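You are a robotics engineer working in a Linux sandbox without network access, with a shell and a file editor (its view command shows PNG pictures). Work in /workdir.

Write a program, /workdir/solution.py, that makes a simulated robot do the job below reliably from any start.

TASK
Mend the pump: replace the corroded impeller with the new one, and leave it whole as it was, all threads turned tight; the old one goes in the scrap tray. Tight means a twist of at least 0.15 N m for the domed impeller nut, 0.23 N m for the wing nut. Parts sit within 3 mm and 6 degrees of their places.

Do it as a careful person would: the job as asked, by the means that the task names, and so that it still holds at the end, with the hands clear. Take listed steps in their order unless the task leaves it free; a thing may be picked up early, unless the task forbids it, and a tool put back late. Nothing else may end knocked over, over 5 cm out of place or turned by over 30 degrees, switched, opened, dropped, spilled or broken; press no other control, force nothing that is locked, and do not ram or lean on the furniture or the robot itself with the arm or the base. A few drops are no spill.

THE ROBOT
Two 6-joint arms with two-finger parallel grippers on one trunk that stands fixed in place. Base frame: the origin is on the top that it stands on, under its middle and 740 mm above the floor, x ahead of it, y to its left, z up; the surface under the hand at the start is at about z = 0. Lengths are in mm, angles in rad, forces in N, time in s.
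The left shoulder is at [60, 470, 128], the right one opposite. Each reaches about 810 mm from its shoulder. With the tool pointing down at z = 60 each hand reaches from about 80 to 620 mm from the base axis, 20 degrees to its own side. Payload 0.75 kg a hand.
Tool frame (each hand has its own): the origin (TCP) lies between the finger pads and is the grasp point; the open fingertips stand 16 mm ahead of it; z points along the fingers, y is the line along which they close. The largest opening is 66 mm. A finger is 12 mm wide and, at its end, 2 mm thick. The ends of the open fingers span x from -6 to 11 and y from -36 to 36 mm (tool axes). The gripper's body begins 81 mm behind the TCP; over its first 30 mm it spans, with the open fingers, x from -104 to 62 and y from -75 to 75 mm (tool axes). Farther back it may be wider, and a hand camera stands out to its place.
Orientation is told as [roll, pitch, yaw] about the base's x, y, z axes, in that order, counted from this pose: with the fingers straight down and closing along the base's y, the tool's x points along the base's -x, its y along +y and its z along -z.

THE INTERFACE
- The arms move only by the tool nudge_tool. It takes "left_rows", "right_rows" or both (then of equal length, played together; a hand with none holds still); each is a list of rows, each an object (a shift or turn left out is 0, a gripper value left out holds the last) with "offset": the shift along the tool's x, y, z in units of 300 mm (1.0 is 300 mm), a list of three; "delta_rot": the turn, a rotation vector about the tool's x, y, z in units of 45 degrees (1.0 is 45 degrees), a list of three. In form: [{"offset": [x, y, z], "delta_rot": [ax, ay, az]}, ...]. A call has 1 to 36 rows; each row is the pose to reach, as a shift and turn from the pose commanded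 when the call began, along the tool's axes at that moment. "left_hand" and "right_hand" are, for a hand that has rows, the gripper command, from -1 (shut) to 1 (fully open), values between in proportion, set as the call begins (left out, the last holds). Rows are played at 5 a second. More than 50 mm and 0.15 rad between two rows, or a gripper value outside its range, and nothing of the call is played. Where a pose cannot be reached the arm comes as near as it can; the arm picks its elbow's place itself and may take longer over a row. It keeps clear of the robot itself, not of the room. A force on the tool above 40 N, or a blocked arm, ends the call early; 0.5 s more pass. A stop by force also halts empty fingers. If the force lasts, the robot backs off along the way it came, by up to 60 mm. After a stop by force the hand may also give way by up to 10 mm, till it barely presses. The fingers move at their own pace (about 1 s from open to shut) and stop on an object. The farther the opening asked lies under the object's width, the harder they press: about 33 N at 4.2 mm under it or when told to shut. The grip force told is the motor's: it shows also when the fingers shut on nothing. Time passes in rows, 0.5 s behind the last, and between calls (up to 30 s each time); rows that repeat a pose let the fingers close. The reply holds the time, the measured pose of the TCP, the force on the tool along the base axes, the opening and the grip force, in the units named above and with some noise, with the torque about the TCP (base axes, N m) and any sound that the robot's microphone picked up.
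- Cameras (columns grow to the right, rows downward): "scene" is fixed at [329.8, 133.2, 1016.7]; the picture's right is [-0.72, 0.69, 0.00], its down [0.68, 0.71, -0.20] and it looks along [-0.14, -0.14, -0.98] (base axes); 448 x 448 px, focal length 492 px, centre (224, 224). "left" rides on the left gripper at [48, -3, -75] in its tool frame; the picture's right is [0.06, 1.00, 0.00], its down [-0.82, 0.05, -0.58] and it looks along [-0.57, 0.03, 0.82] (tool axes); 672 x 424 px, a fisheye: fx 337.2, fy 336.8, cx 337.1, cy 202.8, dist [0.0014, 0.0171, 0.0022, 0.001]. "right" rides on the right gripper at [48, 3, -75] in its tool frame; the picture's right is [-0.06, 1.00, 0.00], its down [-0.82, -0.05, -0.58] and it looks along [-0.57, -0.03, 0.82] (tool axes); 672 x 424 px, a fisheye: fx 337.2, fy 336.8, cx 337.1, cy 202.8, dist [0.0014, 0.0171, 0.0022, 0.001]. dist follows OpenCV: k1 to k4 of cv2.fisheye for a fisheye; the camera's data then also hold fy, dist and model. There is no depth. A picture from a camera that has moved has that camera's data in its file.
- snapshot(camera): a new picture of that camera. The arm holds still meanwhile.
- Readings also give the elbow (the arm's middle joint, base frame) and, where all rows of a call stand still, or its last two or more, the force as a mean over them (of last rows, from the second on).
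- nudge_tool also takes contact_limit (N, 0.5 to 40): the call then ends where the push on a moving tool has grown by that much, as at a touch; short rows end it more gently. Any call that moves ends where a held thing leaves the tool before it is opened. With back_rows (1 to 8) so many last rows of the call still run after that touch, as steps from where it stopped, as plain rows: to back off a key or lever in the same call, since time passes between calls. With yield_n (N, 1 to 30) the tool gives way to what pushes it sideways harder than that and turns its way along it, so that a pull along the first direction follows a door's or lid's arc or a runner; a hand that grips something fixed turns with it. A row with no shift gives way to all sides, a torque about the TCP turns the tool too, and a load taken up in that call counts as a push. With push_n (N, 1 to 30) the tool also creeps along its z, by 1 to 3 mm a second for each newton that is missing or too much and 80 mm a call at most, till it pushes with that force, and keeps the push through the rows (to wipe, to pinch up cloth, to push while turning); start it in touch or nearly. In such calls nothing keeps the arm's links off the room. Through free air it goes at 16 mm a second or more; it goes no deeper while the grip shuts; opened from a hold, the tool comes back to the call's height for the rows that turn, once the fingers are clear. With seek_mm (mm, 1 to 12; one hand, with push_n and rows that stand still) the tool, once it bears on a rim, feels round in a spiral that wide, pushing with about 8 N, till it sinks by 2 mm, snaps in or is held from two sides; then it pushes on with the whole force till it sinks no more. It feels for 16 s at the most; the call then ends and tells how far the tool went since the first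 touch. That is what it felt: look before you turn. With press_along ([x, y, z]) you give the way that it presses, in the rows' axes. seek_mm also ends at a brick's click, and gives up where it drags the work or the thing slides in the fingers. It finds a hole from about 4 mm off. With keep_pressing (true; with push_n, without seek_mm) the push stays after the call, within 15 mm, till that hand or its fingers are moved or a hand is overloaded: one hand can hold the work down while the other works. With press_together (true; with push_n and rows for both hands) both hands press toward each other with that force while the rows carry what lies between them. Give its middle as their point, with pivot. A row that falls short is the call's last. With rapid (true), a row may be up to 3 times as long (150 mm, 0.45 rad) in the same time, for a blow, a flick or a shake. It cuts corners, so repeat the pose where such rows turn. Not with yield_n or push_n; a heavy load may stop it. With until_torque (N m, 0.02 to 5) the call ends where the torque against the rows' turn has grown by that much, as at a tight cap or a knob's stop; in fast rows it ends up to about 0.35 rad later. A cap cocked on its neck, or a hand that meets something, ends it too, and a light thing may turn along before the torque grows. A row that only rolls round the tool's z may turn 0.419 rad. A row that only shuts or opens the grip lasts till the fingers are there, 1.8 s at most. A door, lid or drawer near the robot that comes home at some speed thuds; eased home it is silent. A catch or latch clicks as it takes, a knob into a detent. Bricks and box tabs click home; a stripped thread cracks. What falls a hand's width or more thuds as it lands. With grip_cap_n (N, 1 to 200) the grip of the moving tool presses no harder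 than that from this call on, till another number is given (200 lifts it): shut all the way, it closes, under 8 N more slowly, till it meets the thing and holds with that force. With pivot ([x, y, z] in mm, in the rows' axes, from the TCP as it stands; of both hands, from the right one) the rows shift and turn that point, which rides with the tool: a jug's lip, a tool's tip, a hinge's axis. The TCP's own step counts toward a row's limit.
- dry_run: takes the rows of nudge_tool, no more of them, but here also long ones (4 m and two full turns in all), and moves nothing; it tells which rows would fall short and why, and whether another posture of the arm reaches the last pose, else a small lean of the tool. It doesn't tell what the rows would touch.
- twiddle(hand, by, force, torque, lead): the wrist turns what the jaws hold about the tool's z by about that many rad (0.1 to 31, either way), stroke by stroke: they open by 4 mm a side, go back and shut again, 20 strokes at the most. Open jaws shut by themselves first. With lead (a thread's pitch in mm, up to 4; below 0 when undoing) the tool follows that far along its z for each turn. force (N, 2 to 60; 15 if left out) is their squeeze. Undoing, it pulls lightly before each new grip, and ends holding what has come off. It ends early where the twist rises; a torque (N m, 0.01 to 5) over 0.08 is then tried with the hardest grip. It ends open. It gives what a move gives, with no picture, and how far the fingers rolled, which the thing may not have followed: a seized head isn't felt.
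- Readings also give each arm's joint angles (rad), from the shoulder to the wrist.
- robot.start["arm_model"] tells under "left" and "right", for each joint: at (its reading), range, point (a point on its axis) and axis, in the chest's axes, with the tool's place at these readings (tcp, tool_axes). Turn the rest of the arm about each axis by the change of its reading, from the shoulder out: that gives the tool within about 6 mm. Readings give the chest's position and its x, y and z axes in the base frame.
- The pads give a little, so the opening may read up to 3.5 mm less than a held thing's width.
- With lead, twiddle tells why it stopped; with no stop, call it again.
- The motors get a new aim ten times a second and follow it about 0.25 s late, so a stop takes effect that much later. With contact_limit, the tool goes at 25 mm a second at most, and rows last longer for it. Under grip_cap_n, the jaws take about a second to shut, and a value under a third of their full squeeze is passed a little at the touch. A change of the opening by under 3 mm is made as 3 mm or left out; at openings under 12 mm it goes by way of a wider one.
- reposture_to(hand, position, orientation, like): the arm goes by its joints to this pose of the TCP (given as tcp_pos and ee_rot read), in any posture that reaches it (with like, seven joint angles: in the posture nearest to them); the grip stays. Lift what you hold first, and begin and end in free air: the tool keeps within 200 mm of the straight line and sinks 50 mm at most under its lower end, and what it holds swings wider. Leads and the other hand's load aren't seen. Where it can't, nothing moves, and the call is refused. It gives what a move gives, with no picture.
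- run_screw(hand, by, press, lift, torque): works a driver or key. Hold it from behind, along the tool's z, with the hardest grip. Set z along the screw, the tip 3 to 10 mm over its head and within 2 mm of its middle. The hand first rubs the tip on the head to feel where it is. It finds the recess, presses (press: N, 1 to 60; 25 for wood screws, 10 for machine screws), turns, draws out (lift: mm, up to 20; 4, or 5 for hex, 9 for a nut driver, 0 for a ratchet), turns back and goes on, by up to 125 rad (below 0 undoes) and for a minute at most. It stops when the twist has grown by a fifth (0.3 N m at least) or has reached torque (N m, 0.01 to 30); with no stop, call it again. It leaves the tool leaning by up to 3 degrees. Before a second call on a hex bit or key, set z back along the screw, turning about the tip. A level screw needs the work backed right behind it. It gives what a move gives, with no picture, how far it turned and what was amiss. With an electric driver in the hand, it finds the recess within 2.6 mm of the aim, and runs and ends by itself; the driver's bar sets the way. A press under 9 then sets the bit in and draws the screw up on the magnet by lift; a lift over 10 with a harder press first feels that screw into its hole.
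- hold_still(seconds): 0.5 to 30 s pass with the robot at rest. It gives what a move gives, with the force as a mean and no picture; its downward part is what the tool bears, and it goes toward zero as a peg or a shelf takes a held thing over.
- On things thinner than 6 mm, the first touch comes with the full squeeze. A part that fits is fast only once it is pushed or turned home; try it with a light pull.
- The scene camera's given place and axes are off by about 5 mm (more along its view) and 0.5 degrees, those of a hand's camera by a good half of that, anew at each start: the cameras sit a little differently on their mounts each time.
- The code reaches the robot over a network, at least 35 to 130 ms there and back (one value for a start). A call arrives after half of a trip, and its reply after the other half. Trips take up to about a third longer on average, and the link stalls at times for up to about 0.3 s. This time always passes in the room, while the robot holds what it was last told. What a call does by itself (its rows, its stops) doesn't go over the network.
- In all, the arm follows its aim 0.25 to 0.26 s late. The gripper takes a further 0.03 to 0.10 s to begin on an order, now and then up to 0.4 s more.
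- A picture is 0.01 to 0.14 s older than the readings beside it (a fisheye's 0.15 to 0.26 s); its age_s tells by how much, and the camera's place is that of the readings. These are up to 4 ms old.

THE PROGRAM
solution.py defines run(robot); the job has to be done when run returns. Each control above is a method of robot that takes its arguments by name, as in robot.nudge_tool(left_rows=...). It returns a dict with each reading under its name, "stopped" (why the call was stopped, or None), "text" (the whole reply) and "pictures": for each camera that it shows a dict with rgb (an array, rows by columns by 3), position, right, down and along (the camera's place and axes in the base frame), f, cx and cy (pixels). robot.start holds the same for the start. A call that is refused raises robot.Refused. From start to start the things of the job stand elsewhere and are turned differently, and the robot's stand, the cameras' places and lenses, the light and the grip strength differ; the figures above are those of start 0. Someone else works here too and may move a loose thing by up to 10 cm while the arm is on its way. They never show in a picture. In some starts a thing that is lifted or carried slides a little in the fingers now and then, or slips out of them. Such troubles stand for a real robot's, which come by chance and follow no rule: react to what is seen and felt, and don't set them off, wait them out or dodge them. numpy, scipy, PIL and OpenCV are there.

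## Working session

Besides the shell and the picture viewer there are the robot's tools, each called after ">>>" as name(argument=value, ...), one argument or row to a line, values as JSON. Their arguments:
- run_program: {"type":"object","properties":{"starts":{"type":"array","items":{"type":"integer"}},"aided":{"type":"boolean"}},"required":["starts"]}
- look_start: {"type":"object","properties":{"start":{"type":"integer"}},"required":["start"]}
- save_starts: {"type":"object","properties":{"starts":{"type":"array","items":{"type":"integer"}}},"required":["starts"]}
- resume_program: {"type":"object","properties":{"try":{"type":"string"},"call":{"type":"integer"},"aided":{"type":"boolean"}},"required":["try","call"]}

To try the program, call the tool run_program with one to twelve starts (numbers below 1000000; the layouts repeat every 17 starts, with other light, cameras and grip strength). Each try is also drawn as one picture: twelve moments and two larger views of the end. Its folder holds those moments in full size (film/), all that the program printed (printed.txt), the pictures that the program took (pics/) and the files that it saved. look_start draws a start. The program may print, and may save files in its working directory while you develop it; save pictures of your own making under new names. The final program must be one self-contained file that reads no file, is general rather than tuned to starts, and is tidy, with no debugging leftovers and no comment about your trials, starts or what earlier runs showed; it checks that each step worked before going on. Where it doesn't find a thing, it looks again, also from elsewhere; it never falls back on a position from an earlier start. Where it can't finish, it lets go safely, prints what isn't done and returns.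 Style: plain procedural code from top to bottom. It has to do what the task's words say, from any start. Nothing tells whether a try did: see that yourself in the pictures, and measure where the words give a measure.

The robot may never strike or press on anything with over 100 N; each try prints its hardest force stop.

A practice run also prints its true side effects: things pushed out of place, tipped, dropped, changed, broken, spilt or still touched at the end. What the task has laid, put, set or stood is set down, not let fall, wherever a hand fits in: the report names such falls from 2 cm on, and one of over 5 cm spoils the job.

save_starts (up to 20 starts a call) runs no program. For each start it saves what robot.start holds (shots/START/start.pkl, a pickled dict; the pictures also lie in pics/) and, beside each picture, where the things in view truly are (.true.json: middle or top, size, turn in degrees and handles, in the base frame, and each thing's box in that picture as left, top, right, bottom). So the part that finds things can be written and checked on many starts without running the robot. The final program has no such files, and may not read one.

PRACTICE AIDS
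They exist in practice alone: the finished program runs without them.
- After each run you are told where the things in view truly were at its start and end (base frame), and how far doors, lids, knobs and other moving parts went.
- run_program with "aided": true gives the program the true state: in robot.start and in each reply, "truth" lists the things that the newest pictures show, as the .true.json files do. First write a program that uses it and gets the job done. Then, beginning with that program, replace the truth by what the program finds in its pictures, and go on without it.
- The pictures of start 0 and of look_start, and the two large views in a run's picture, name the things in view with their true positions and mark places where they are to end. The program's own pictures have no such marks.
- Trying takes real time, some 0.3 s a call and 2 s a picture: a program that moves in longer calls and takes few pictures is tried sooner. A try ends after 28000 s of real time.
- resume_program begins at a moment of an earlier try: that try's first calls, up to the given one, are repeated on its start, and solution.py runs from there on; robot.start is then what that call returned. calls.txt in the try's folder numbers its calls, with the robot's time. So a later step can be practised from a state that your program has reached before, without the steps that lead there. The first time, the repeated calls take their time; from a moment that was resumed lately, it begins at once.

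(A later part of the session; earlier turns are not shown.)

```bash
cd /workdir/dev; sed -n 1,420p main.py
```

```text
KEYED_BORE = shape([KEYWAY, BORE], middle=(0, 0, 20))
TRAY = shape([loop(corners(-75, 75, -65, 65), z, 18) for z in (0, 32)] + [loop(corners(-72, 72, -62, 62), z, 18) for z in (4, 32)],
             [prism(corners(*c), 0, 32) for c in ((-75, 75, -65, -62), (-75, 75, 62, 65), (-75, -72, -65, 65), (72, 75, -65, 65))]
             + [prism(corners(-75, 75, -65, 65), -3, 4)], middle=(0, 0, 16))
MARK = np.array([(x, y, 29.8) for x in (-1, 0, 1) for y in (-40, -37, -34)])
PITCH = 1.25
THREAD = 12 * PI
STUD_TOP = 138.0
PAD = 13.5


def bulk(*posts):
    """Points on the flanks and tops of upright posts (x, y, radius, height), to keep clear of."""
    rings = []
    for x, y, r, top in posts:
        rings += [((x, y), r, z) for z in np.linspace(0, top, int(top / 15) + 2)] + [((x, y), s, top) for s in np.arange(r, 0, -12)]
    return np.vstack([arc(c, r, z, int(r / 1.6) + 4)[:, :3] for c, r, z in rings])


def grid(x0, x1, y0, y1, step=10):
    x, y = np.mgrid[x0:x1:step, y0:y1:step]
    return np.dstack([x, y, 0 * x]).astype(float)


MOTOR_BULK = np.vstack([bulk((0, 0, 46, 97), (0, -48, 21, 73), *[(*c, 7, 12) for c in BOLTS]), lozenge(96)[::3, :3], lozenge(85)[::3, :3],
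                        grid(-66, 67, -61, 62, 11).reshape(-1, 3) + [0, 0, 6]]
                       + [line((x, 0, 96), (x, 0, STUD_TOP + 3), 8)[:, :3] for x in (-STUD - 4, 0, STUD + 4)])


def grasp(pinch, ahead=0.0, yaw=0.0, tilt=0.0):
    """The tool's pose in the frame of a part that it pinches so high above its foot, and so far ahead along the tool's x."""
    return frame([0, 0, pinch], rot([0, 0, yaw]) @ DOWN @ rot([0, tilt, 0])) @ frame([-ahead, 0, -PAD])


def holds(pinch, ahead, width, yaws, tilts, cost=0.0):
    return [SimpleNamespace(T=grasp(pinch, ahead, yaw, tilt), width=width, cost=cost + 2 * abs(tilt)) for yaw in yaws for tilt in tilts]


def list_things():
    """What is known of each thing. `rests` are the ways it can lie, `period` is the turn after which it looks alike, `faint` its least score."""
    def thing(name, seat=None, mounted=True, rests=(frame(),), faint=0.45, **kind):
        return SimpleNamespace(name=name, seat=seat, mounted=mounted, rests=rests, faint=faint,
                               T=None, hand=None, held=None, lost=False, left=0.0, turn=0.0, **kind)
    any_way, along, across = np.arange(24) * PI / 12, (0, PI), (-PI / 2, PI / 2)
    slight, steep, all_round = (0, -0.2, 0.2, -0.36, 0.36), (-0.5, 0.5, -0.68, 0.68, -0.89), np.arange(-15, 15) * PI / 15 + 0.05
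    wing = dict(shape=WING_NUT, colour='brass', area=330, bulk=bulk((0, 0, 17, 22)), room=42, period=PI, threaded=True, pinch=5.5, width=15.7, opening=42,
                holds=holds(5.5, 0, 15.7, along, [0]) + holds(7, 3, 15.7, along, all_round, 3) + holds(15, 3, 33.3, across, all_round, 5),
                rests=[frame()] + [frame([0, 0, 8.3], rot([PI / 2, 0, 0]) @ rot([0, 0, a])) for a in (0, -0.35, 0.35)] + [frame([0, 0, 22], DOWN)])
    impeller = dict(shape=IMPELLER, area=2200, bulk=bulk((0, 0, 28, 10), (0, 0, 11, 20)), room=48, period=PI / 3, threaded=False, pinch=17.0, opening=42,
                    holds=holds(17, 3, 22.3, any_way, slight + steep) + holds(5, 3, 55, any_way[::2], PI + np.array(slight + steep), 3),
                    rests=[frame(), frame([0, 0, 20.3], DOWN)])
    S.wings = [thing('wing nut', (x, 0, 127), **wing) for x, _ in STUDS]
    S.casing = thing('casing', (0, 0, 96), shape=CASING, colour='blue', area=8000, room=82, period=PI, threaded=False,
                     bulk=bulk((0, 0, 44, 29), (0, 0, 18, 57), (0, 55, 12, 25), *[(*c, 12, 31) for c in STUDS]), pinch=37.5, opening=55,
                     holds=holds(37.5, 2.5, 35.3, across, slight[:3]) + holds(37.5, 2.5, 35.3, along, slight[:3], 0.5) + holds(44, 3, 35.3, any_way[::2], slight + steep, 3))
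    S.dome = thing('domed nut', (0, 0, 127), shape=DOMED_NUT, colour='grey', area=380, bulk=bulk((0, 0, 10, 19)), room=42, period=0.1,
                   threaded=True, pinch=6.3, width=18.6, opening=35, faint=0.38,
                   holds=holds(6.3, 0, 18.6, any_way, [0]) + holds(7.5, 3, 18.6, any_way[::2], all_round, 3),
                   rests=[frame(), frame([0, 0, 10.1], rot([PI / 2, 0, 0])), frame([0, 0, 19], DOWN)])
    S.old = thing('corroded impeller', (0, 0, 107), colour='green', faint=0.33, **impeller)
    S.new = thing('new impeller', (0, 0, 107), False, colour='brass', faint=0.4, **impeller)
    S.tray = thing('scrap tray', None, False, shape=TRAY, colour='red', area=17000, room=110, period=PI,
                   bulk=np.vstack([TRAY.edges[:, :3], bulk((0, 0, 50, 4))]))
    S.things = [*S.wings, S.casing, S.dome, S.old, S.new, S.tray]
    S.clutter, S.wood, S.main = np.zeros((0, 3)), {}, None


def load(hand):
    return next((part for part in S.things if part.hand == hand), None)


def seat(part, above=0.0):
    return pump_pose() @ frame(np.add(part.seat, [0, 0, above]))


def where(part):
    """A thing's pose: in a hand, on the pump (a nut has `left` radians to go to its seat) or where it was last seen."""
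    if part.hand:
        return tool(part.hand) @ part.held
    return swung(seat(part, np.clip(part.left, 0, THREAD) * PITCH / (2 * PI)), part.turn) if part.mounted else part.T


def pump_shape():
    """The pump as it now stands."""
    pieces = [(MOTOR, frame())]
    if S.casing.mounted:
        pieces += [(CASING, frame(S.casing.seat))] + [(WING_HUB, inv(pump_pose()) @ where(nut)) for nut in S.wings if nut.mounted]
    else:
        pieces += [(FLANGE, frame())] + [(SHAFT, frame())] * (not S.old.mounted and not S.new.mounted)
    return joined(*pieces)


# ---------------------------------------------------------------- seeing

def look_up(pic, image, P):
    """The image's values where the picture shows the points P, and which of them it shows."""
    C = apply(inv(pic.pose), P)
    uv = project(pic, C)
    shown = in_picture(pic, uv) & (C[:, 2] > 0) & ~hidden(C, np.zeros(3), pic.blocks)
    u, v = np.where(shown[:, None], uv, 0).round().astype(int).T
    return image[v, u], shown


def tints(pic):
    """Red over green, green over blue, and brightness, as logarithms."""
    if pic.tints is None:
        red, green, blue = cv2.split(np.log(cv2.GaussianBlur(pic.rgb.astype(np.float32), (0, 0), 1.2) + 6))
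        pic.tints = np.dstack([red - green, green - blue, green])
    return pic.tints


def learn_wood(pics):
    """The bench's tint in each camera, from which all colours are counted."""
    for camera in {pic.hand for pic in pics}:
        samples = [look_up(pic, tints(pic), grid(40, 280, -380, 380).reshape(-1, 3)) for pic in pics if pic.hand == camera]
        S.wood[camera] = np.median(np.vstack([values[shown] for values, shown in samples]), 0)


def coloured(pic, colour):
    red, yellow, light = cv2.split(tints(pic) - S.wood[pic.hand])
    masks = {'blue': red + yellow < -0.6, 'red': red > 0.35, 'brass': (yellow > 0.22) & (red < 0.35) | (pic.rgb[..., 0] > 250),
             'green': (red < -0.16) & (yellow > -0.2), 'grey': (red + yellow < -0.14) & (red + yellow > -0.6)}
    return (masks[colour] if colour in masks else ~np.any([*masks.values(), light < -1.4], 0)).astype(np.uint8)


def blobs(pic, colour, area, z):
    """Where patches of this colour and of about this area lie, if they are at the height z."""
    mask = coloured(pic, colour)
    v, u = np.mgrid[0:mask.shape[0]:4, 0:mask.shape[1]:4]
    fingers = hidden(300 * sight(pic, np.c_[u.ravel(), v.ravel()] + 1.5), np.zeros(3), pic.blocks).reshape(u.shape)
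    mask = mask * cv2.resize(np.uint8(~fingers), mask.shape[::-1], interpolation=cv2.INTER_NEAREST)
    _, _, stats, middles = cv2.connectedComponentsWithStats(cv2.morphologyEx(mask, cv2.MORPH_CLOSE, np.ones((3, 3))))
    P = on_level(pic, middles, z)
    size = stats[:, 4] * (norm(P - pic.pose[:3, 3], axis=1) / pic.f[0]) ** 2 / area
    return P[(size > 0.3) & (size < 2.2) & (stats[:, 4] > 40) & (np.abs(P[:, 0] - 150) < 400) & (np.abs(P[:, 1]) < 560)]


def fit_near(pic, thing, poses, reach, spread, tries=4):
    """The best fit of a shape near any of these poses, with its own pose in the base frame."""
    fit = search(pic, [inv(pic.pose) @ T for T in poses], thing, reach, spread, tries)
    fit.pose = pic.pose @ fit.T
    return fit


def middle(thing):
    return apply(where(thing), thing.shape.middle)


def settled(T, thing):
    """The pose T, tipped about the thing's middle into the way that it lies on a flat top, unless it leans on something."""
    if thing is S.dome and abs(T[2, 2]) < 0.98:
        T = T @ upright([0, 0, 0], np.arctan2(-T[2, 0], T[2, 1]))
    ups = [a * rest[2, :3] for rest in thing.rests for a in ([1, 1, 1], [-1, -1, 1])]
    tip = np.cross(max(ups, key=lambda up: up @ T[2, :3]), T[2, :3])
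    return T @ twist(np.r_[0, 0, 0, tip], thing.shape.middle) if norm(tip) < 0.12 or in_the_open(thing, T) else T


def in_the_open(thing, T):
    """Whether a thing at T has nothing near it to lean on."""
    return not S.main or cKDTree(obstacles(thing)[:, :2]).query(apply(T, thing.bulk)[:, :2])[0].min() > 8


def lying_at(thing, p, step):
    """All ways in which a thing can lie with its middle at the point p."""
    poses = [swung(rest, a) for rest in thing.rests for a in np.arange(0, thing.period if abs(rest[2, 2]) > 0.9 else 2 * PI, step)]
    return [frame(p - apply(T, thing.shape.middle)) @ T for T in poses]


def see_pump(pic):
    """Fit the pump in a hand's picture and learn from it how that arm and the pump stand to each other."""
    own, blocks = 14 * HANDS.index(pic.hand), pic.blocks
    S.P[own:own + 8, own:own + 8] += 6e-4 ** 2 * np.eye(8)
    thing, slack = pump_shape(), np.array([0.5, 0.5, 0.4, 0.003, 0.003, 0.003])
    expect = lambda x: inv(camera_pose(pic, x)) @ pump_pose(x)
    T, H = foresee(expect, thing.middle)
    spread = H @ S.P @ H.T + np.diag(np.square(2 * slack))
    doubt = np.sqrt(np.diag(spread))
    reach = int(np.clip(3 * doubt[:3].max() * pic.f[0] / norm(apply(T, thing.middle)), 12, 70))
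    draws = S.dice.multivariate_normal(np.zeros(6), spread, int(np.clip(2000 * doubt[3:].max() - 20, 0, 90)))
    fit = search(pic, [T] + [T @ twist(x, thing.middle) for x in draws], thing, reach, spread, 2 + len(draws) // 10)
    miss = untwist(inv(T) @ fit.T, thing.middle)
    if fit.score < 0.45 + 0.001 * len(draws) or fit.count < 60 or miss @ np.linalg.solve(spread, miss) > 40:
        return False
    learn(expect, fit, thing.middle, slack)
    place_camera(pic)
    pic.blocks = blocks
    return True


def marked_side(pics, T):
    """The casing's pose T or its half turn, whichever has the yellow mark in the right place."""
    yellow = []
    for pose in (T, swung(T, PI)):
        samples = [look_up(pic, tints(pic)[..., 1], apply(pose, MARK)) for pic in pics]
        yellow.append(max([values[shown].mean() for values, shown in samples if shown.any()], default=0.3))
    return T if yellow[0] >= yellow[1] else swung(T, PI)


def keyed_side(pic, T):
    """Of the six poses in which the impeller's vanes look alike, the one that puts the keyway where the picture has it."""
    poses = [T @ upright([0, 0, 0], k * PI / 3) for k in range(6)]
    return max(poses, key=lambda pose: refine(pic, inv(pic.pose) @ pose, KEYED_BORE, [0.2] * 3 + [0.005] * 3, (1, 1)).score)


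def find_pump(pics):
    fits = [(fit_near(pic, pump_shape(), [upright([*p[:2], 0], a) for a in np.arange(0, PI, 0.2)], 30, [10, 10, 10, 0.07, 0.07, 0.1]), pic)
            for pic in pics for p in blobs(pic, 'blue', 10000, 105)]
    fits.sort(key=lambda f: -f[0].merit)
    if not fits or fits[0][0].score < 0.5:
        return False
    S.x[28:31] = *apply(fits[0][0].pose, [0, 0, 110])[:2], heading(fits[0][0].pose)
    seen = [pic for _, pic in fits if see_pump(pic)]
    for pic in pics:
        place_camera(pic)
    S.x[30] = heading(marked_side(seen, seat(S.casing)))
    return {pic.hand for pic in seen} == set(HANDS)


def fit_loose(pic, thing, poses, reach, shift, any_lean):
    """Fit a loose thing near these poses, leaving out what the pump hides; with `any_lean`, however it may lean on its neighbours."""
    view = SimpleNamespace(**vars(pic))
    if norm(poses[0][:2, 3] - pump_pose()[:2, 3]) > 12:
        view.blocks = pic.blocks + moved_solids(inv(pic.pose) @ pump_pose(), pump_shape().solids)
    fit = fit_near(view, thing.shape, poses, reach, [shift, shift, 3, 0.025, 0.025, 0.1], 3 + 2 * len(thing.rests))
    for size in (0.25, 0.5, 0.25, 0.12) if any_lean and not in_the_open(thing, fit.pose) else ():
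        draws = S.dice.normal(0, 1, (max(80, len(poses)), 6)) * [2, 2, 4, size, size, size]
        poses = [poses[k % len(poses)] @ twist(x, thing.shape.middle) for k, x in enumerate(draws)]
        other = fit_near(view, thing.shape, poses, reach, [5, 5, 5, 0.2, 0.2, 0.2], 10)
        fit = other if other.merit > fit.merit + 2 else fit
        poses = [fit.pose]
    return fit


def find(thing, pics, ruled_out=()):
    """Find a thing on the bench or on top of the pump, by its colour and outline."""
    alike = [(middle(other), 0.3 * other.room) for other in S.things
             if other is not thing and other.colour == thing.colour and not other.lost and not other.hand and where(other) is not None]
    tall = cKDTree(S.clutter[S.clutter[:, 2] > 90, :2])
    fits = []
    for pic in pics:
        eye = pic.pose[:3, 3]
        for top in (0,) if thing.T is None else (0, 100, 112, 126):
            for p in blobs(pic, thing.colour, thing.area, top + thing.shape.middle[2]):
                if (norm(p[:2] - pump_pose()[:2, 3]) < 70 if top else tall.query(p[:2])[0] > 15) and sum(norm(p - q) < 20 for q in ruled_out) < 2 \
                        and all(norm(np.cross(c - eye, p - eye)) / norm(p - eye) > r for c, r in alike):
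                    fits.append(fit_loose(pic, thing, lying_at(thing, p, 0.22), int(0.3 * thing.room), 8, False))
    fit = max(fits, key=lambda f: f.merit, default=None)
    if not fit or fit.score < thing.faint - 0.08 or fit.count < 40:
        return False
    thing.T = settled(fit.pose, thing)
    return True


def see_loose(pic, thing, wide=False):
    """Fit a thing near where it is thought to lie; with `wide`, whichever way it lies."""
    fit = fit_loose(pic, thing, lying_at(thing, middle(thing), 0.18) if wide else [thing.T], 40 if wide else 24, 4, wide)
    if fit.score < thing.faint or fit.count < 50:
        return False
    thing.T = settled(keyed_side(pic, fit.pose) if wide and thing is S.new else fit.pose, thing)
    if wide and thing is S.casing:
        thing.T = marked_side([pic], thing.T)
    return True


def shows(pic, colour, P):
    """The share of the points P that have this colour, of those that the picture shows; and those that have not."""
    has, shown = look_up(pic, coloured(pic, colour), P)
    return (has[shown].sum() + 1) / (shown.sum() + 1), P[shown & (has == 0)]


def look(hand):
    """A picture from a hand, which also shows anew how its load sits in the fingers."""
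    pic, part = snapshot(hand), load(hand)
    if part:
        slides = [twist(np.array([0, 0, dz, 0, a, 0]), np.array([3, 0, PAD])) for dz in (0, 4) for a in (-0.3, -0.12, 0, 0.12, 0.3)]
        fits = [fit_near(pic, part.shape, [pic.tool @ part.held], 12, [2, 2, 2, 0.02, 0.02, 0.06], 2),
                fit_near(pic, part.shape, [pic.tool @ slide @ part.held for slide in slides], 30, [4, 4, 4, 0.1, 0.1, 0.1], 5)]
        for fit in sorted(fits, key=lambda f: -f.merit - 8 * (f is fits[0])):
            held = inv(pic.tool) @ fit.pose
            if fit.score > part.faint and abs(held[1, 2]) < 0.1 and abs(apply(held, [0, 0, part.pinch])[1]) < 2.5:
                part.held = held
                break
        pic.blocks += moved_solids(inv(pic.mount) @ part.held, part.shape.solids)
    return pic


# ---------------------------------------------------------------- room to move

def shoulder(hand):
    return apply(S.chest, S.arms[hand].points[1])


def bearing(hand, p):
    d = p[:2] - shoulder(hand)[:2]
    return np.arctan2(d[1], d[0])


def posture(hand, T):
    """How much of the arm's length a pose of the tool takes, and how far it bends the wrist."""
    arm = S.arms[hand]
    upper, fore = norm(arm.points[2] - arm.points[1]), norm(arm.points[4] - arm.points[2])
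    d = apply(T @ inv(arm.tool), arm.points[4]) - shoulder(hand)
    slope = np.arcsin(d[2] / norm(d)) - np.arccos(np.clip((fore ** 2 + d @ d - upper ** 2) / (2 * fore * norm(d)), -1, 1))
    return norm(d) / (upper + fore), np.arccos(np.r_[d[:2] / norm(d[:2]) * np.cos(slope), np.sin(slope)] @ T[:3, 2])


def robot_bulk():
    """The trunk's foot and leaning mast, and the feet of the arms."""
    mast = [arc((-15 - 0.322 * (z - 137), 0), 22, z, 12)[:, :3] for z in range(137, 480, 15)]
    feet = [(*shoulder(hand)[:2], r, top) for hand in HANDS for r, top in ((105, 30), (60, 170))]
    return np.vstack([bulk((0, 0, 45, 110), (-5, 0, 30, 140), *feet), *mast])


def map_bench(pics):
    """Note what else stands on the bench: where no picture shows it bare. The wider a thing's foot, the taller it is taken to be."""
    cells = grid(-300, 560, -520, 521)
    taken = np.ones(cells.shape[:2], bool)
    for pic in pics:
        bare, shown = look_up(pic, cv2.erode(coloured(pic, 'bare'), np.ones((5, 5))), cells.reshape(-1, 3))
        taken &= ~(shown & (bare > 0)).reshape(taken.shape)
    S.clutter = np.zeros((0, 3))
    taken &= cKDTree(obstacles()[:, :2]).query(cells[..., :2])[0] > 22
    taken = cv2.morphologyEx(cv2.morphologyEx(np.uint8(taken), cv2.MORPH_OPEN, np.ones((3, 3))), cv2.MORPH_CLOSE, np.ones((7, 7)))
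    cells[..., 2] = np.minimum(15 + 19 * cv2.distanceTransform(taken, cv2.DIST_L2, 3), 270)
    S.clutter = cells[taken > 0]


def obstacles(*leave_out, pump=True):
    placed = [apply(where(thing), thing.bulk) for thing in S.things
              if thing not in leave_out and not thing.hand and not thing.lost and (pump or not thing.mounted)]
    return np.vstack([S.robot_bulk, S.clutter, *placed] + ([apply(pump_pose(), MOTOR_BULK)] if pump else []))


def hand_boxes(opening):
    """The hand as boxes: x from and to, y either way, z from and to."""
    side = opening / 2
    return np.array([[-9, 12, side + 10, -3, 16], [-17, 18, side + 20, -28, -3], [-24, 21, side + 31, -78, -28], [-30, 32, 76, -100, -78],
                     [-118, -30, 28, -140, -88], [32, 64, 10, -100, -70], [-35, 35, 35, -230, -100]])


def distances(T, opening, points):
    """How far the nearer points are from the hand at the pose T."""
    x0, x1, y1, z0, z1 = hand_boxes(opening).T[..., None]
    x, y, z = apply(inv(T), points[norm(points[:, :2] - T[:2, 3], axis=1) < 220]).T
    return np.sqrt((x - np.clip(x, x0, x1)) ** 2 + (y - np.clip(y, -y1, y1)) ** 2 + (z - np.clip(z, z0, z1)) ** 2).min(0)


def clearance(T, opening, points):
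    """The room round the hand at the pose T, with the bench counted in, which the fingertips may all but touch."""
    x0, x1, y1, _, z1 = np.vstack([hand_boxes(opening)[2:], [-1.3, 8.5, opening / 2, 0, 16.3]]).T
    lowest = T[2, 3] + np.minimum(x0 * T[2, 0], x1 * T[2, 0]) - y1 * abs(T[2, 1]) + z1 * T[2, 2]
    return min(distances(T, opening, points).min(initial=30), lowest[:-1].min(), 30 * (lowest[-1] > 0.5))


def tall_clutter():
    """The cells of clutter that may belong to something tall."""
    tall = S.clutter[S.clutter[:, 2] > 90, :2]
    return S.clutter[cKDTree(tall).query(S.clutter[:, :2])[0] < 60] if len(tall) else S.clutter[:0]


def level(part=None):
    """The height at which the TCP passes over the pump with this part."""
    return (168 if S.casing.mounted else 160) + PAD + (part.pinch if part else 5)


def unease(hand, T, opening, points, walls):
    """How badly a pose suits a hand that comes down and in along its fingers; infinite where it cannot be taken."""
    if T[2, 2] > -0.55 or abs(T[2, 1]) > 0.4:
        return np.inf
    out = backed(T, 50)
    high = at_height(out, max(level(), out[2, 3])) if T[2, 2] < -0.9 else raised(out, 35)
    reach, bend = np.array([posture(hand, pose) for pose in (T, high)]).T
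    wound = abs(wrap(heading(T) - bearing(hand, T[:3, 3])))
    if reach.max() > 0.975 or wound > 2.75 or bend.max() > 2.12 or bend.min() < 0.3:
        return np.inf
    room = min(clearance(pose, opening, points) for pose in (T, backed(T, 25), out, raised(out, 45)))
    crowding = np.count_nonzero(distances(T, opening, walls * [1, 1, 0] + [0, 0, T[2, 3] + 95]) < 15)
    strain = 20 * max(reach.max() - 0.88, 0) + 3 * max(0.7 - bend.min(), 0) + 0.1 * wound
    return np.inf if room < 2 else 0.003 * (30 - room) ** 2 + 12 / room + 0.05 * crowding + strain


def home(hand):
    return downward(shoulder(hand) * [1, 0.85, 0] + [250, 0, 320])


def within_reach(hand, T):
    start = home(hand)
    q = solve_arm(hand, start, S.arms[hand].at)
    return q is not None and route(hand, T, 60, start, q) is not None


def clear_way(hand, path, points):
    """Whether the hand and its load keep clear of the points along a path."""
    part, tree = load(hand), cKDTree(points)
    poses = [true_pose(hand, q, S.x)[0] for q in path]
    return all(clearance(T, 66, points) > 5 and (not part or tree.query(apply(T @ part.held, part.bulk))[0].min() > 10) for T in poses)


def travel(hand, goal, opening=None):
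    """Go up, across and down to the goal, no higher than it takes to keep clear of everything; the other hand makes way first."""
    other = HANDS[1 - HANDS.index(hand)]
    if S.main and norm(tool(other)[:3, 3] - home(other)[:3, 3]) > 40 and norm(goal[:3, 3] - home(hand)[:3, 3]) > 1:
        travel(other, home(other))
    start, part = tool(hand), load(hand)
    options = {} if opening is None or part else {'opening': opening}
    miss = gap(start, goal)
    if (norm(miss[:2]) < 20 or norm(miss[:3]) < 45) and norm(miss[3:]) < 0.2:
        return move(hand, goal, 15, **options)
    points, top = obstacles() if S.main else S.robot_bulk, level(part)
    low = [(z, 0) for z in (top - 105, top - 70) if max(start[2, 3], goal[2, 3]) < z + 25]
    for z, outward in low + [(top, 0), (top, 40), (top + 35, 0), (top + 35, 80), (top + 70, 0)]:
        up, over = (at_height(T, max(T[2, 3], z)) for T in (start, goal))
        half = frame((up[:3, 3] + over[:3, 3]) / 2 + [outward, 0, 0], up[:3, :3])
        path, at = [S.arms[hand].q], start
        for stop in [up] + [half] * bool(outward) + [over, goal]:
            leg = route(hand, stop, 35, at, path[-1])
            if leg is None or stop is not up and stop is not goal and not clear_way(hand, leg[:-1], points):
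                break
            path, at = path + (leg + leg[-1:]) * bool(norm(gap(at, stop)) > 1e-6), stop
        else:
```

```bash
cd /workdir/dev; sed -n 421,760p main.py
```

```text
            return play(hand, path[1:] + path[-1:], **options)
    raise Mishap(f'the {hand} hand finds no clear way to {goal[:3, 3].round()}')


def free_spot(part, hands):
    """A piece of bare bench near the pump and away from the edges, in reach of these hands, with room for the part and the gripper."""
    points = obstacles(part)
    for first in (S.casing, S.dome):
        if first is part:
            break
        if first.mounted:
            points = np.vstack([points, bulk((*free_spot(first, hands)[:2], first.room - 20, 30))])
    ground = ConvexHull(np.vstack([S.robot_bulk[S.robot_bulk[:, 2] < 1], apply(pump_pose(), MOTOR_BULK), apply(S.tray.T, S.tray.bulk)])[:, :2])
    cells = grid(-100, 450, -450, 451).reshape(-1, 3)
    overhang = (cells[:, :2] @ ground.equations[:, :2].T + ground.equations[:, 2]).max(1) + 0.6 * part.room
    spare = cKDTree(points[:, :2]).query(cells[:, :2])[0] - part.room
    head_room = cKDTree(np.vstack([points[points[:, 2] > 80], tall_clutter()])[:, :2]).query(cells[:, :2])[0]
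    reach = np.array([norm(cells[:, :2] - shoulder(hand)[:2], axis=1) for hand in hands])
    cost = (norm(cells - pump_pose()[:3, 3], axis=1) / 100 + np.maximum(20 - spare, 0) / 20 + np.maximum(130 - head_room, 0) / 25
            + np.maximum(reach.max(0) - 450, 0) / 30 + np.maximum(220 - reach.min(0), 0) / 30
            + np.maximum(overhang, 0) / 60 + np.maximum(60 - cells[:, 0], 0) / 30)
    cost[(spare < 0) | (head_room < 60) | (reach.max(0) > 525) | (overhang > 100)] = np.inf
    if not np.isfinite(cost).any():
        raise Failed(f'there is no room to set the {part.name} down')
    return cells[cost.argmin()]


def turned_any_way(p, rest=frame()):
    return [upright(p, yaw) @ rest for yaw in np.arange(12) * PI / 6]


def parking(part, hands):
    """Sets of poses for the part on a free spot, the best first: upright; on its side with its foot toward a shoulder; any way that it can lie."""
    p = free_spot(part, hands)
    sideways = [upright(p, bearing(hand, p) + PI / 2 + a) @ part.rests[1] for hand in hands for a in (0, -0.4, 0.4) if part.threaded]
    return [T for T in (turned_any_way(p), sideways, [T for rest in part.rests[1:] for T in turned_any_way(p, rest)]) if T]


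# ---------------------------------------------------------------- looking for things

def look_round(hand, p, z, back=0.0):
    """Pictures four ways round from above the point p, as far as the hand can get there."""
    yaws = bearing(hand, np.array(p)) + np.array([-0.75, -0.25, 0.25, 0.75]) * PI
    if wrap(heading(tool(hand)) - bearing(hand, tool(hand)[:3, 3])) > 0:
        yaws = yaws[::-1]
    for yaw in yaws:
        try:
            travel(hand, downward([*p[:2], z], yaw) @ frame([back, 0, 0]), 66)
        except Mishap:
            continue
        yield look(hand)


def views(p):
    """Pictures of the bench round the point p from ever more places."""
    hands = sorted(HANDS, key=lambda hand: norm(shoulder(hand)[:2] - p[:2]))
    yield from look_round(hands[0], p, 225, 30)
    for hand in hands:
        yield from look_round(hand, shoulder(hand) * [1, 0.5, 0] + [90, 0, 0], 320)
    yield snapshot('scene')


def inspect(part):
    """Look at a part from close by, to see exactly how it lies."""
    points, walls, p = obstacles(part), tall_clutter(), middle(part)
    screen = moved_solids(pump_pose(), pump_shape().solids) if norm(p[:2] - pump_pose()[:2, 3]) > 12 else []
    options = []
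    for away, tilt in ((58, 0), (58, 0.5), (58, -0.5), (110, 0), (110, 0.5), (110, -0.5), (170, 0)):
        for hand in HANDS:
            for yaw in np.arange(12) * PI / 6:
                T = backed(downward(p, yaw) @ frame(R=rot([0, tilt, 0])), away)
                cost = unease(hand, T, part.opening, points, walls) + posture(hand, T)[0] + away / 25 + 3 * abs(tilt) + S.dice.random()
                if np.isfinite(cost):
                    options.append((cost + 20 * hidden(apply(part.T, part.bulk), (T @ S.arms[hand].mount)[:3, 3], screen).mean(), hand, T))
    for _, hand, T in sorted(options, key=lambda option: option[0])[:12]:
        if within_reach(hand, T):
            travel(hand, T, part.opening)
            return see_loose(look(hand), part, wide=True)
    return False


def back_on_pump(pic, part):
    """Whether a part that was let go has come to rest on its stud or shaft."""
    heights = (0, 7.7) if part.threaded else (0,)
    turns = np.arange(0, part.period, 0.25) if part.threaded else (0,)
    fit = fit_near(pic, part.shape, [swung(seat(part, z), a) for z in heights for a in turns], 8, [1, 1, 3, 0.02, 0.02, 0.1])
    off = apply(inv(seat(part)) @ fit.pose, [0, 0, 0])
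    if fit.score < part.faint + 0.03 or norm(off[:2]) > 2.5 or off[2] > heights[-1] + 6:
        return False
    part.mounted, part.left = True, max(off[2], 0) * 2 * PI / PITCH * part.threaded
    part.turn = (heading(fit.pose) - heading(seat(part))) * part.threaded
    return True


def hunt(thing):
    """Find a thing that is not where it was thought to be."""
    thing.lost, ruled_out = True, []
    p = pump_pose()[:3, 3] if thing.T is None else middle(thing)
    near_seat = thing.seat is not None and norm(seat(thing)[:2, 3] - p[:2]) < 15
    for pic in views(p):
        if pic.hand and near_seat and see_pump(pic) and back_on_pump(pic, thing):
            break
        if find(thing, [pic], ruled_out):
            ruled_out.append(middle(thing))
            if thing is S.tray or inspect(thing):
                break
    else:
        raise Failed(f'the {thing.name} is nowhere to be seen')
    thing.lost = False


def survey():
    """Calibrate the cameras, find the pump, the tray and the new impeller, and map the bench."""
    S.robot_bulk = robot_bulk()
    calibrated = {hand: calibrate_mount(picture(S.now['pictures'][hand], hand)) for hand in HANDS}
    for hand in HANDS:
        travel(hand, home(hand))
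    pics = [snapshot('scene')]
    for place in ([90, 0, 0], [190, 0, 0]):
        for hand in HANDS:
            for pic in look_round(hand, shoulder(hand) * [1, 0.5, 0] + place, 320):
                calibrated[hand] = calibrated[hand] or calibrate_mount(pic)
                place_camera(pic)
                pics.append(pic)
            travel(hand, home(hand))
        learn_wood(pics)
        if all(calibrated.values()) and find_pump(pics[1:]):
            break
    else:
        raise Failed('the pump was not found')
    S.main = min(HANDS, key=lambda hand: norm(shoulder(hand) - pump_pose()[:3, 3]))
    for thing in (S.tray, S.new):
        thing.lost = not find(thing, pics)
    map_bench(pics)
    if S.tray.lost:
        hunt(S.tray)
    if S.new.lost or not inspect(S.new):
        hunt(S.new)


# ---------------------------------------------------------------- picking and placing

def over_seat(part, T):
    return norm(T[:2, 3] - seat(part)[:2, 3]) < 5


def surroundings(part, T):
    """What the hand has to keep clear of when the part is at T."""
    points = obstacles(part, pump=not over_seat(part, T))
    return points[points[:, 2] > apply(T, part.shape.edges[:, :3])[:, 2].min() + 2]


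def askew(part, held):
    """Whether a part sits in the fingers so that it cannot be fitted: too steeply, or a nut off the wrist's axis."""
    if part.threaded:
        return held[2, 2] > -np.cos(0.08) or abs(held[0, 3]) > 2.9 or held[2, 3] > PAD + part.pinch + 4
    return held[2, 2] > -np.cos(0.45)


def spread_for(part, width):
    return min(66, max(part.opening, width + 14))


def plan(part, targets, hands):
    """The hand and the hold that best suit the part both where it is and at one of the targets; None if there is none."""
    source, walls = where(part), tall_clutter()
    here, there = surroundings(part, source), surroundings(part, targets[0])
    ways = [(unease(hand, source @ hold.T, spread_for(part, hold.width), here, walls) + hold.cost, hand, hold) for hand in hands for hold in part.holds
            if not (over_seat(part, targets[0]) and askew(part, inv(hold.T)))]
    least, best = np.inf, None
    for cost, hand, hold in sorted(ways, key=lambda way: way[0]):
        if cost >= least:
            break
        more, target = min(((unease(hand, T @ hold.T, spread_for(part, hold.width), there, walls), T) for T in targets), key=lambda end: end[0])
        if cost + more < least and all(within_reach(hand, backed(T @ hold.T, d)) for T in (source, target) for d in (0, 55)):
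            least, best = cost + more, (hand, hold)
    return best


def shut_on(hand, width, leeway=2.5):
    found = relax(hand, 5, opening=0)[hand + '_width']
    if not width - 2.5 < found < width + leeway:
        raise Mishap(f'the fingers closed to {found} mm instead of {width}')


def take_over(part, hand, T):
    """Note that the hand now carries the part, which stands at T."""
    part.hand, part.held, part.mounted, part.lost = hand, inv(tool(hand)) @ T, False, False
    weigh_anew(hand, part)
    look(hand)


def weigh_anew(hand, part):
    """A load changes how far the arm droops and sags."""
    change = 0.008 if part is S.casing else 0.003
    S.arms[hand].doubt[1:5, 0, 0] += change ** 2
    own = 14 * HANDS.index(hand) + 6
    S.P[own:own + 2, own:own + 2] += (change / 4) ** 2 * np.eye(2)


def take(part, hand, hold):
    """Pick a part up or pull it off the pump."""
    for away in (34 if part.mounted else 50, 16):
        travel(hand, backed(where(part) @ hold.T, away), spread_for(part, hold.width))
        pic = look(hand)
        if part.mounted:
            see_pump(pic)
        elif not see_loose(pic, part):
            part.lost = True
            raise Mishap(f'the {part.name} is not where it was')
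    T = where(part)
    move(hand, T @ hold.T, 6)
    trim(hand, T @ hold.T, 1.0)
    part.lost = not part.mounted
    shut_on(hand, hold.width)
    take_over(part, hand, T)
    start = tool(hand)
    if over_seat(part, T):
        move(hand, raised(start, 50 if part is S.casing else 36), 4, free=False)
    else:
        move(hand, raised(backed(start, 40), 5), 12)
    if tool(hand)[2, 3] < start[2, 3] + (38 if part is S.casing else 20):
        raise Mishap('it does not come away')


def press(hand, step):
    """Lower the hand in short steps, so that it never presses hard, until it goes no farther."""
    start = tool(hand)
    for _ in range(12):
        z = tool(hand)[2, 3]
        move(hand, at_height(start, z - step), 2.5, free=False)
        if tool(hand)[2, 3] > z - 0.3 * step:
            return


def release(part):
    """Let go of a part that stands on something, and draw back."""
    hand = part.hand
    relax(hand, 2)
    part.T, part.hand = settled(where(part), part), None
    relax(hand, 4, opening=spread_for(part, S.now[hand + '_width']))
    weigh_anew(hand, part)
    move(hand, backed(tool(hand), 32), 10)


def best_target(part, targets):
    """Of these poses for a held part, the one that suits its hand best; None if none does."""
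    points, walls = surroundings(part, targets[0]), tall_clutter()
    poses = [T @ inv(part.held) for T in targets]
    opening = spread_for(part, S.now[part.hand + '_width'])
    costs = [unease(part.hand, T, opening, points, walls) + 0.1 * abs(wrap(heading(T) - heading(tool(part.hand)))) for T in poses]
    return next((targets[k] for k in np.argsort(costs) if np.isfinite(costs[k]) and within_reach(part.hand, poses[k])), None)


def hover(part, T, above):
    travel(part.hand, raised(T, above) @ inv(part.held))
    return look(part.hand)


def set_down(part, T):
    """Stand the held part at T, by touch, and see that it stands there."""
    hand = part.hand
    hover(part, T, 14)
    move(hand, raised(T, 4) @ inv(part.held), 6)
    press(hand, 4.5)
    if abs(where(part)[2, 3] - T[2, 3]) > 6:
        raise Mishap('it does not come to stand')
    release(part)
    if not see_loose(look(hand), part):
        part.lost = True
        raise Mishap('it does not stand where it was put')


def put_aside(part, hands):
    """Set the held part down on a free piece of bench that these hands can reach."""
    T = next((T for targets in parking(part, hands) if (T := best_target(part, targets)) is not None), None)
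    if T is None:
        raise Failed(f'the {part.name} cannot be set down')
    bare, taken = shows(hover(part, T, 60), 'bare', bulk((*T[:2, 3], part.room - 12, 0)))
    if bare < 0.7 and len(taken) > 8:
        S.clutter = np.vstack([S.clutter, taken + [0, 0, 40]])
        raise Mishap('its place on the bench is taken')
    set_down(part, T)


def fetch(part, targets, hands=HANDS):
    """Get the part into a hand that can bring it to one of the targets, by way of the bench if need be; gives that target."""
    for _ in range(6):
        if part.hand:
            target = best_target(part, targets) if part.hand in hands and not (over_seat(part, targets[0]) and askew(part, part.held)) else None
            if target is not None:
                return target
            put_aside(part, {part.hand, S.main})
        if part.lost:
            hunt(part)
        if part.mounted and part.threaded:
            unscrew(part)
            continue
        way = plan(part, targets, hands)
        stops = [(rank, hand != S.main, hand, stop) for hand in ([] if way else HANDS) for rank, stop in enumerate(parking(part, {hand, S.main}))]
        for _, _, hand, stop in sorted(stops, key=lambda stop: stop[:2]):
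            way = way or plan(part, stop, [hand])
        if way is None:
            raise Failed(f'no hand can get at the {part.name}')
        take(part, *way)
    raise Failed(f'the {part.name} cannot be brought to its place')


def line_up(part, goal, z):
    """Bring the held part over its seat, its foot at the height z; goal(z) gives the tool's pose by what is known so far."""
    hand, seen = part.hand, False
    if part is S.casing:
        aside = (shoulder(hand) - pump_pose()[:3, 3]) * [1, 1, 0]
        travel(hand, frame(100 * aside / norm(aside)) @ goal(z + 18))
        seen = see_pump(look(hand))
    for above in (12, 3):
        travel(hand, goal(z + above))
        seen = see_pump(look(hand)) or seen
        if askew(part, part.held):
            raise Mishap(f'the {part.name} has slid in the fingers')
    if not seen:
        raise Mishap('the pump cannot be made out')
    move(hand, goal(z), 4)
    trim(hand, goal(z), 2.5, part.held[:3, 3])


# ---------------------------------------------------------------- threads

def nut_pose(part, yaw, ahead=0.0):
    return downward(apply(where(part), [0, 0, part.pinch + PAD]), yaw) @ frame([-ahead, 0, 0])


def see_wings(pic, part, turns):
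    """Find which way a wing nut on its stud is turned, of about these turns from how it was thought to be."""
    fit = fit_near(pic, part.shape, [swung(where(part), a) for a in turns], 12, [1.5, 1.5, 2, 0.015, 0.015, 0.1])
    if fit.score < 0.35:
        raise Mishap('its wings cannot be made out')
    part.turn = heading(fit.pose) - heading(seat(part))
    return heading(fit.pose)
```

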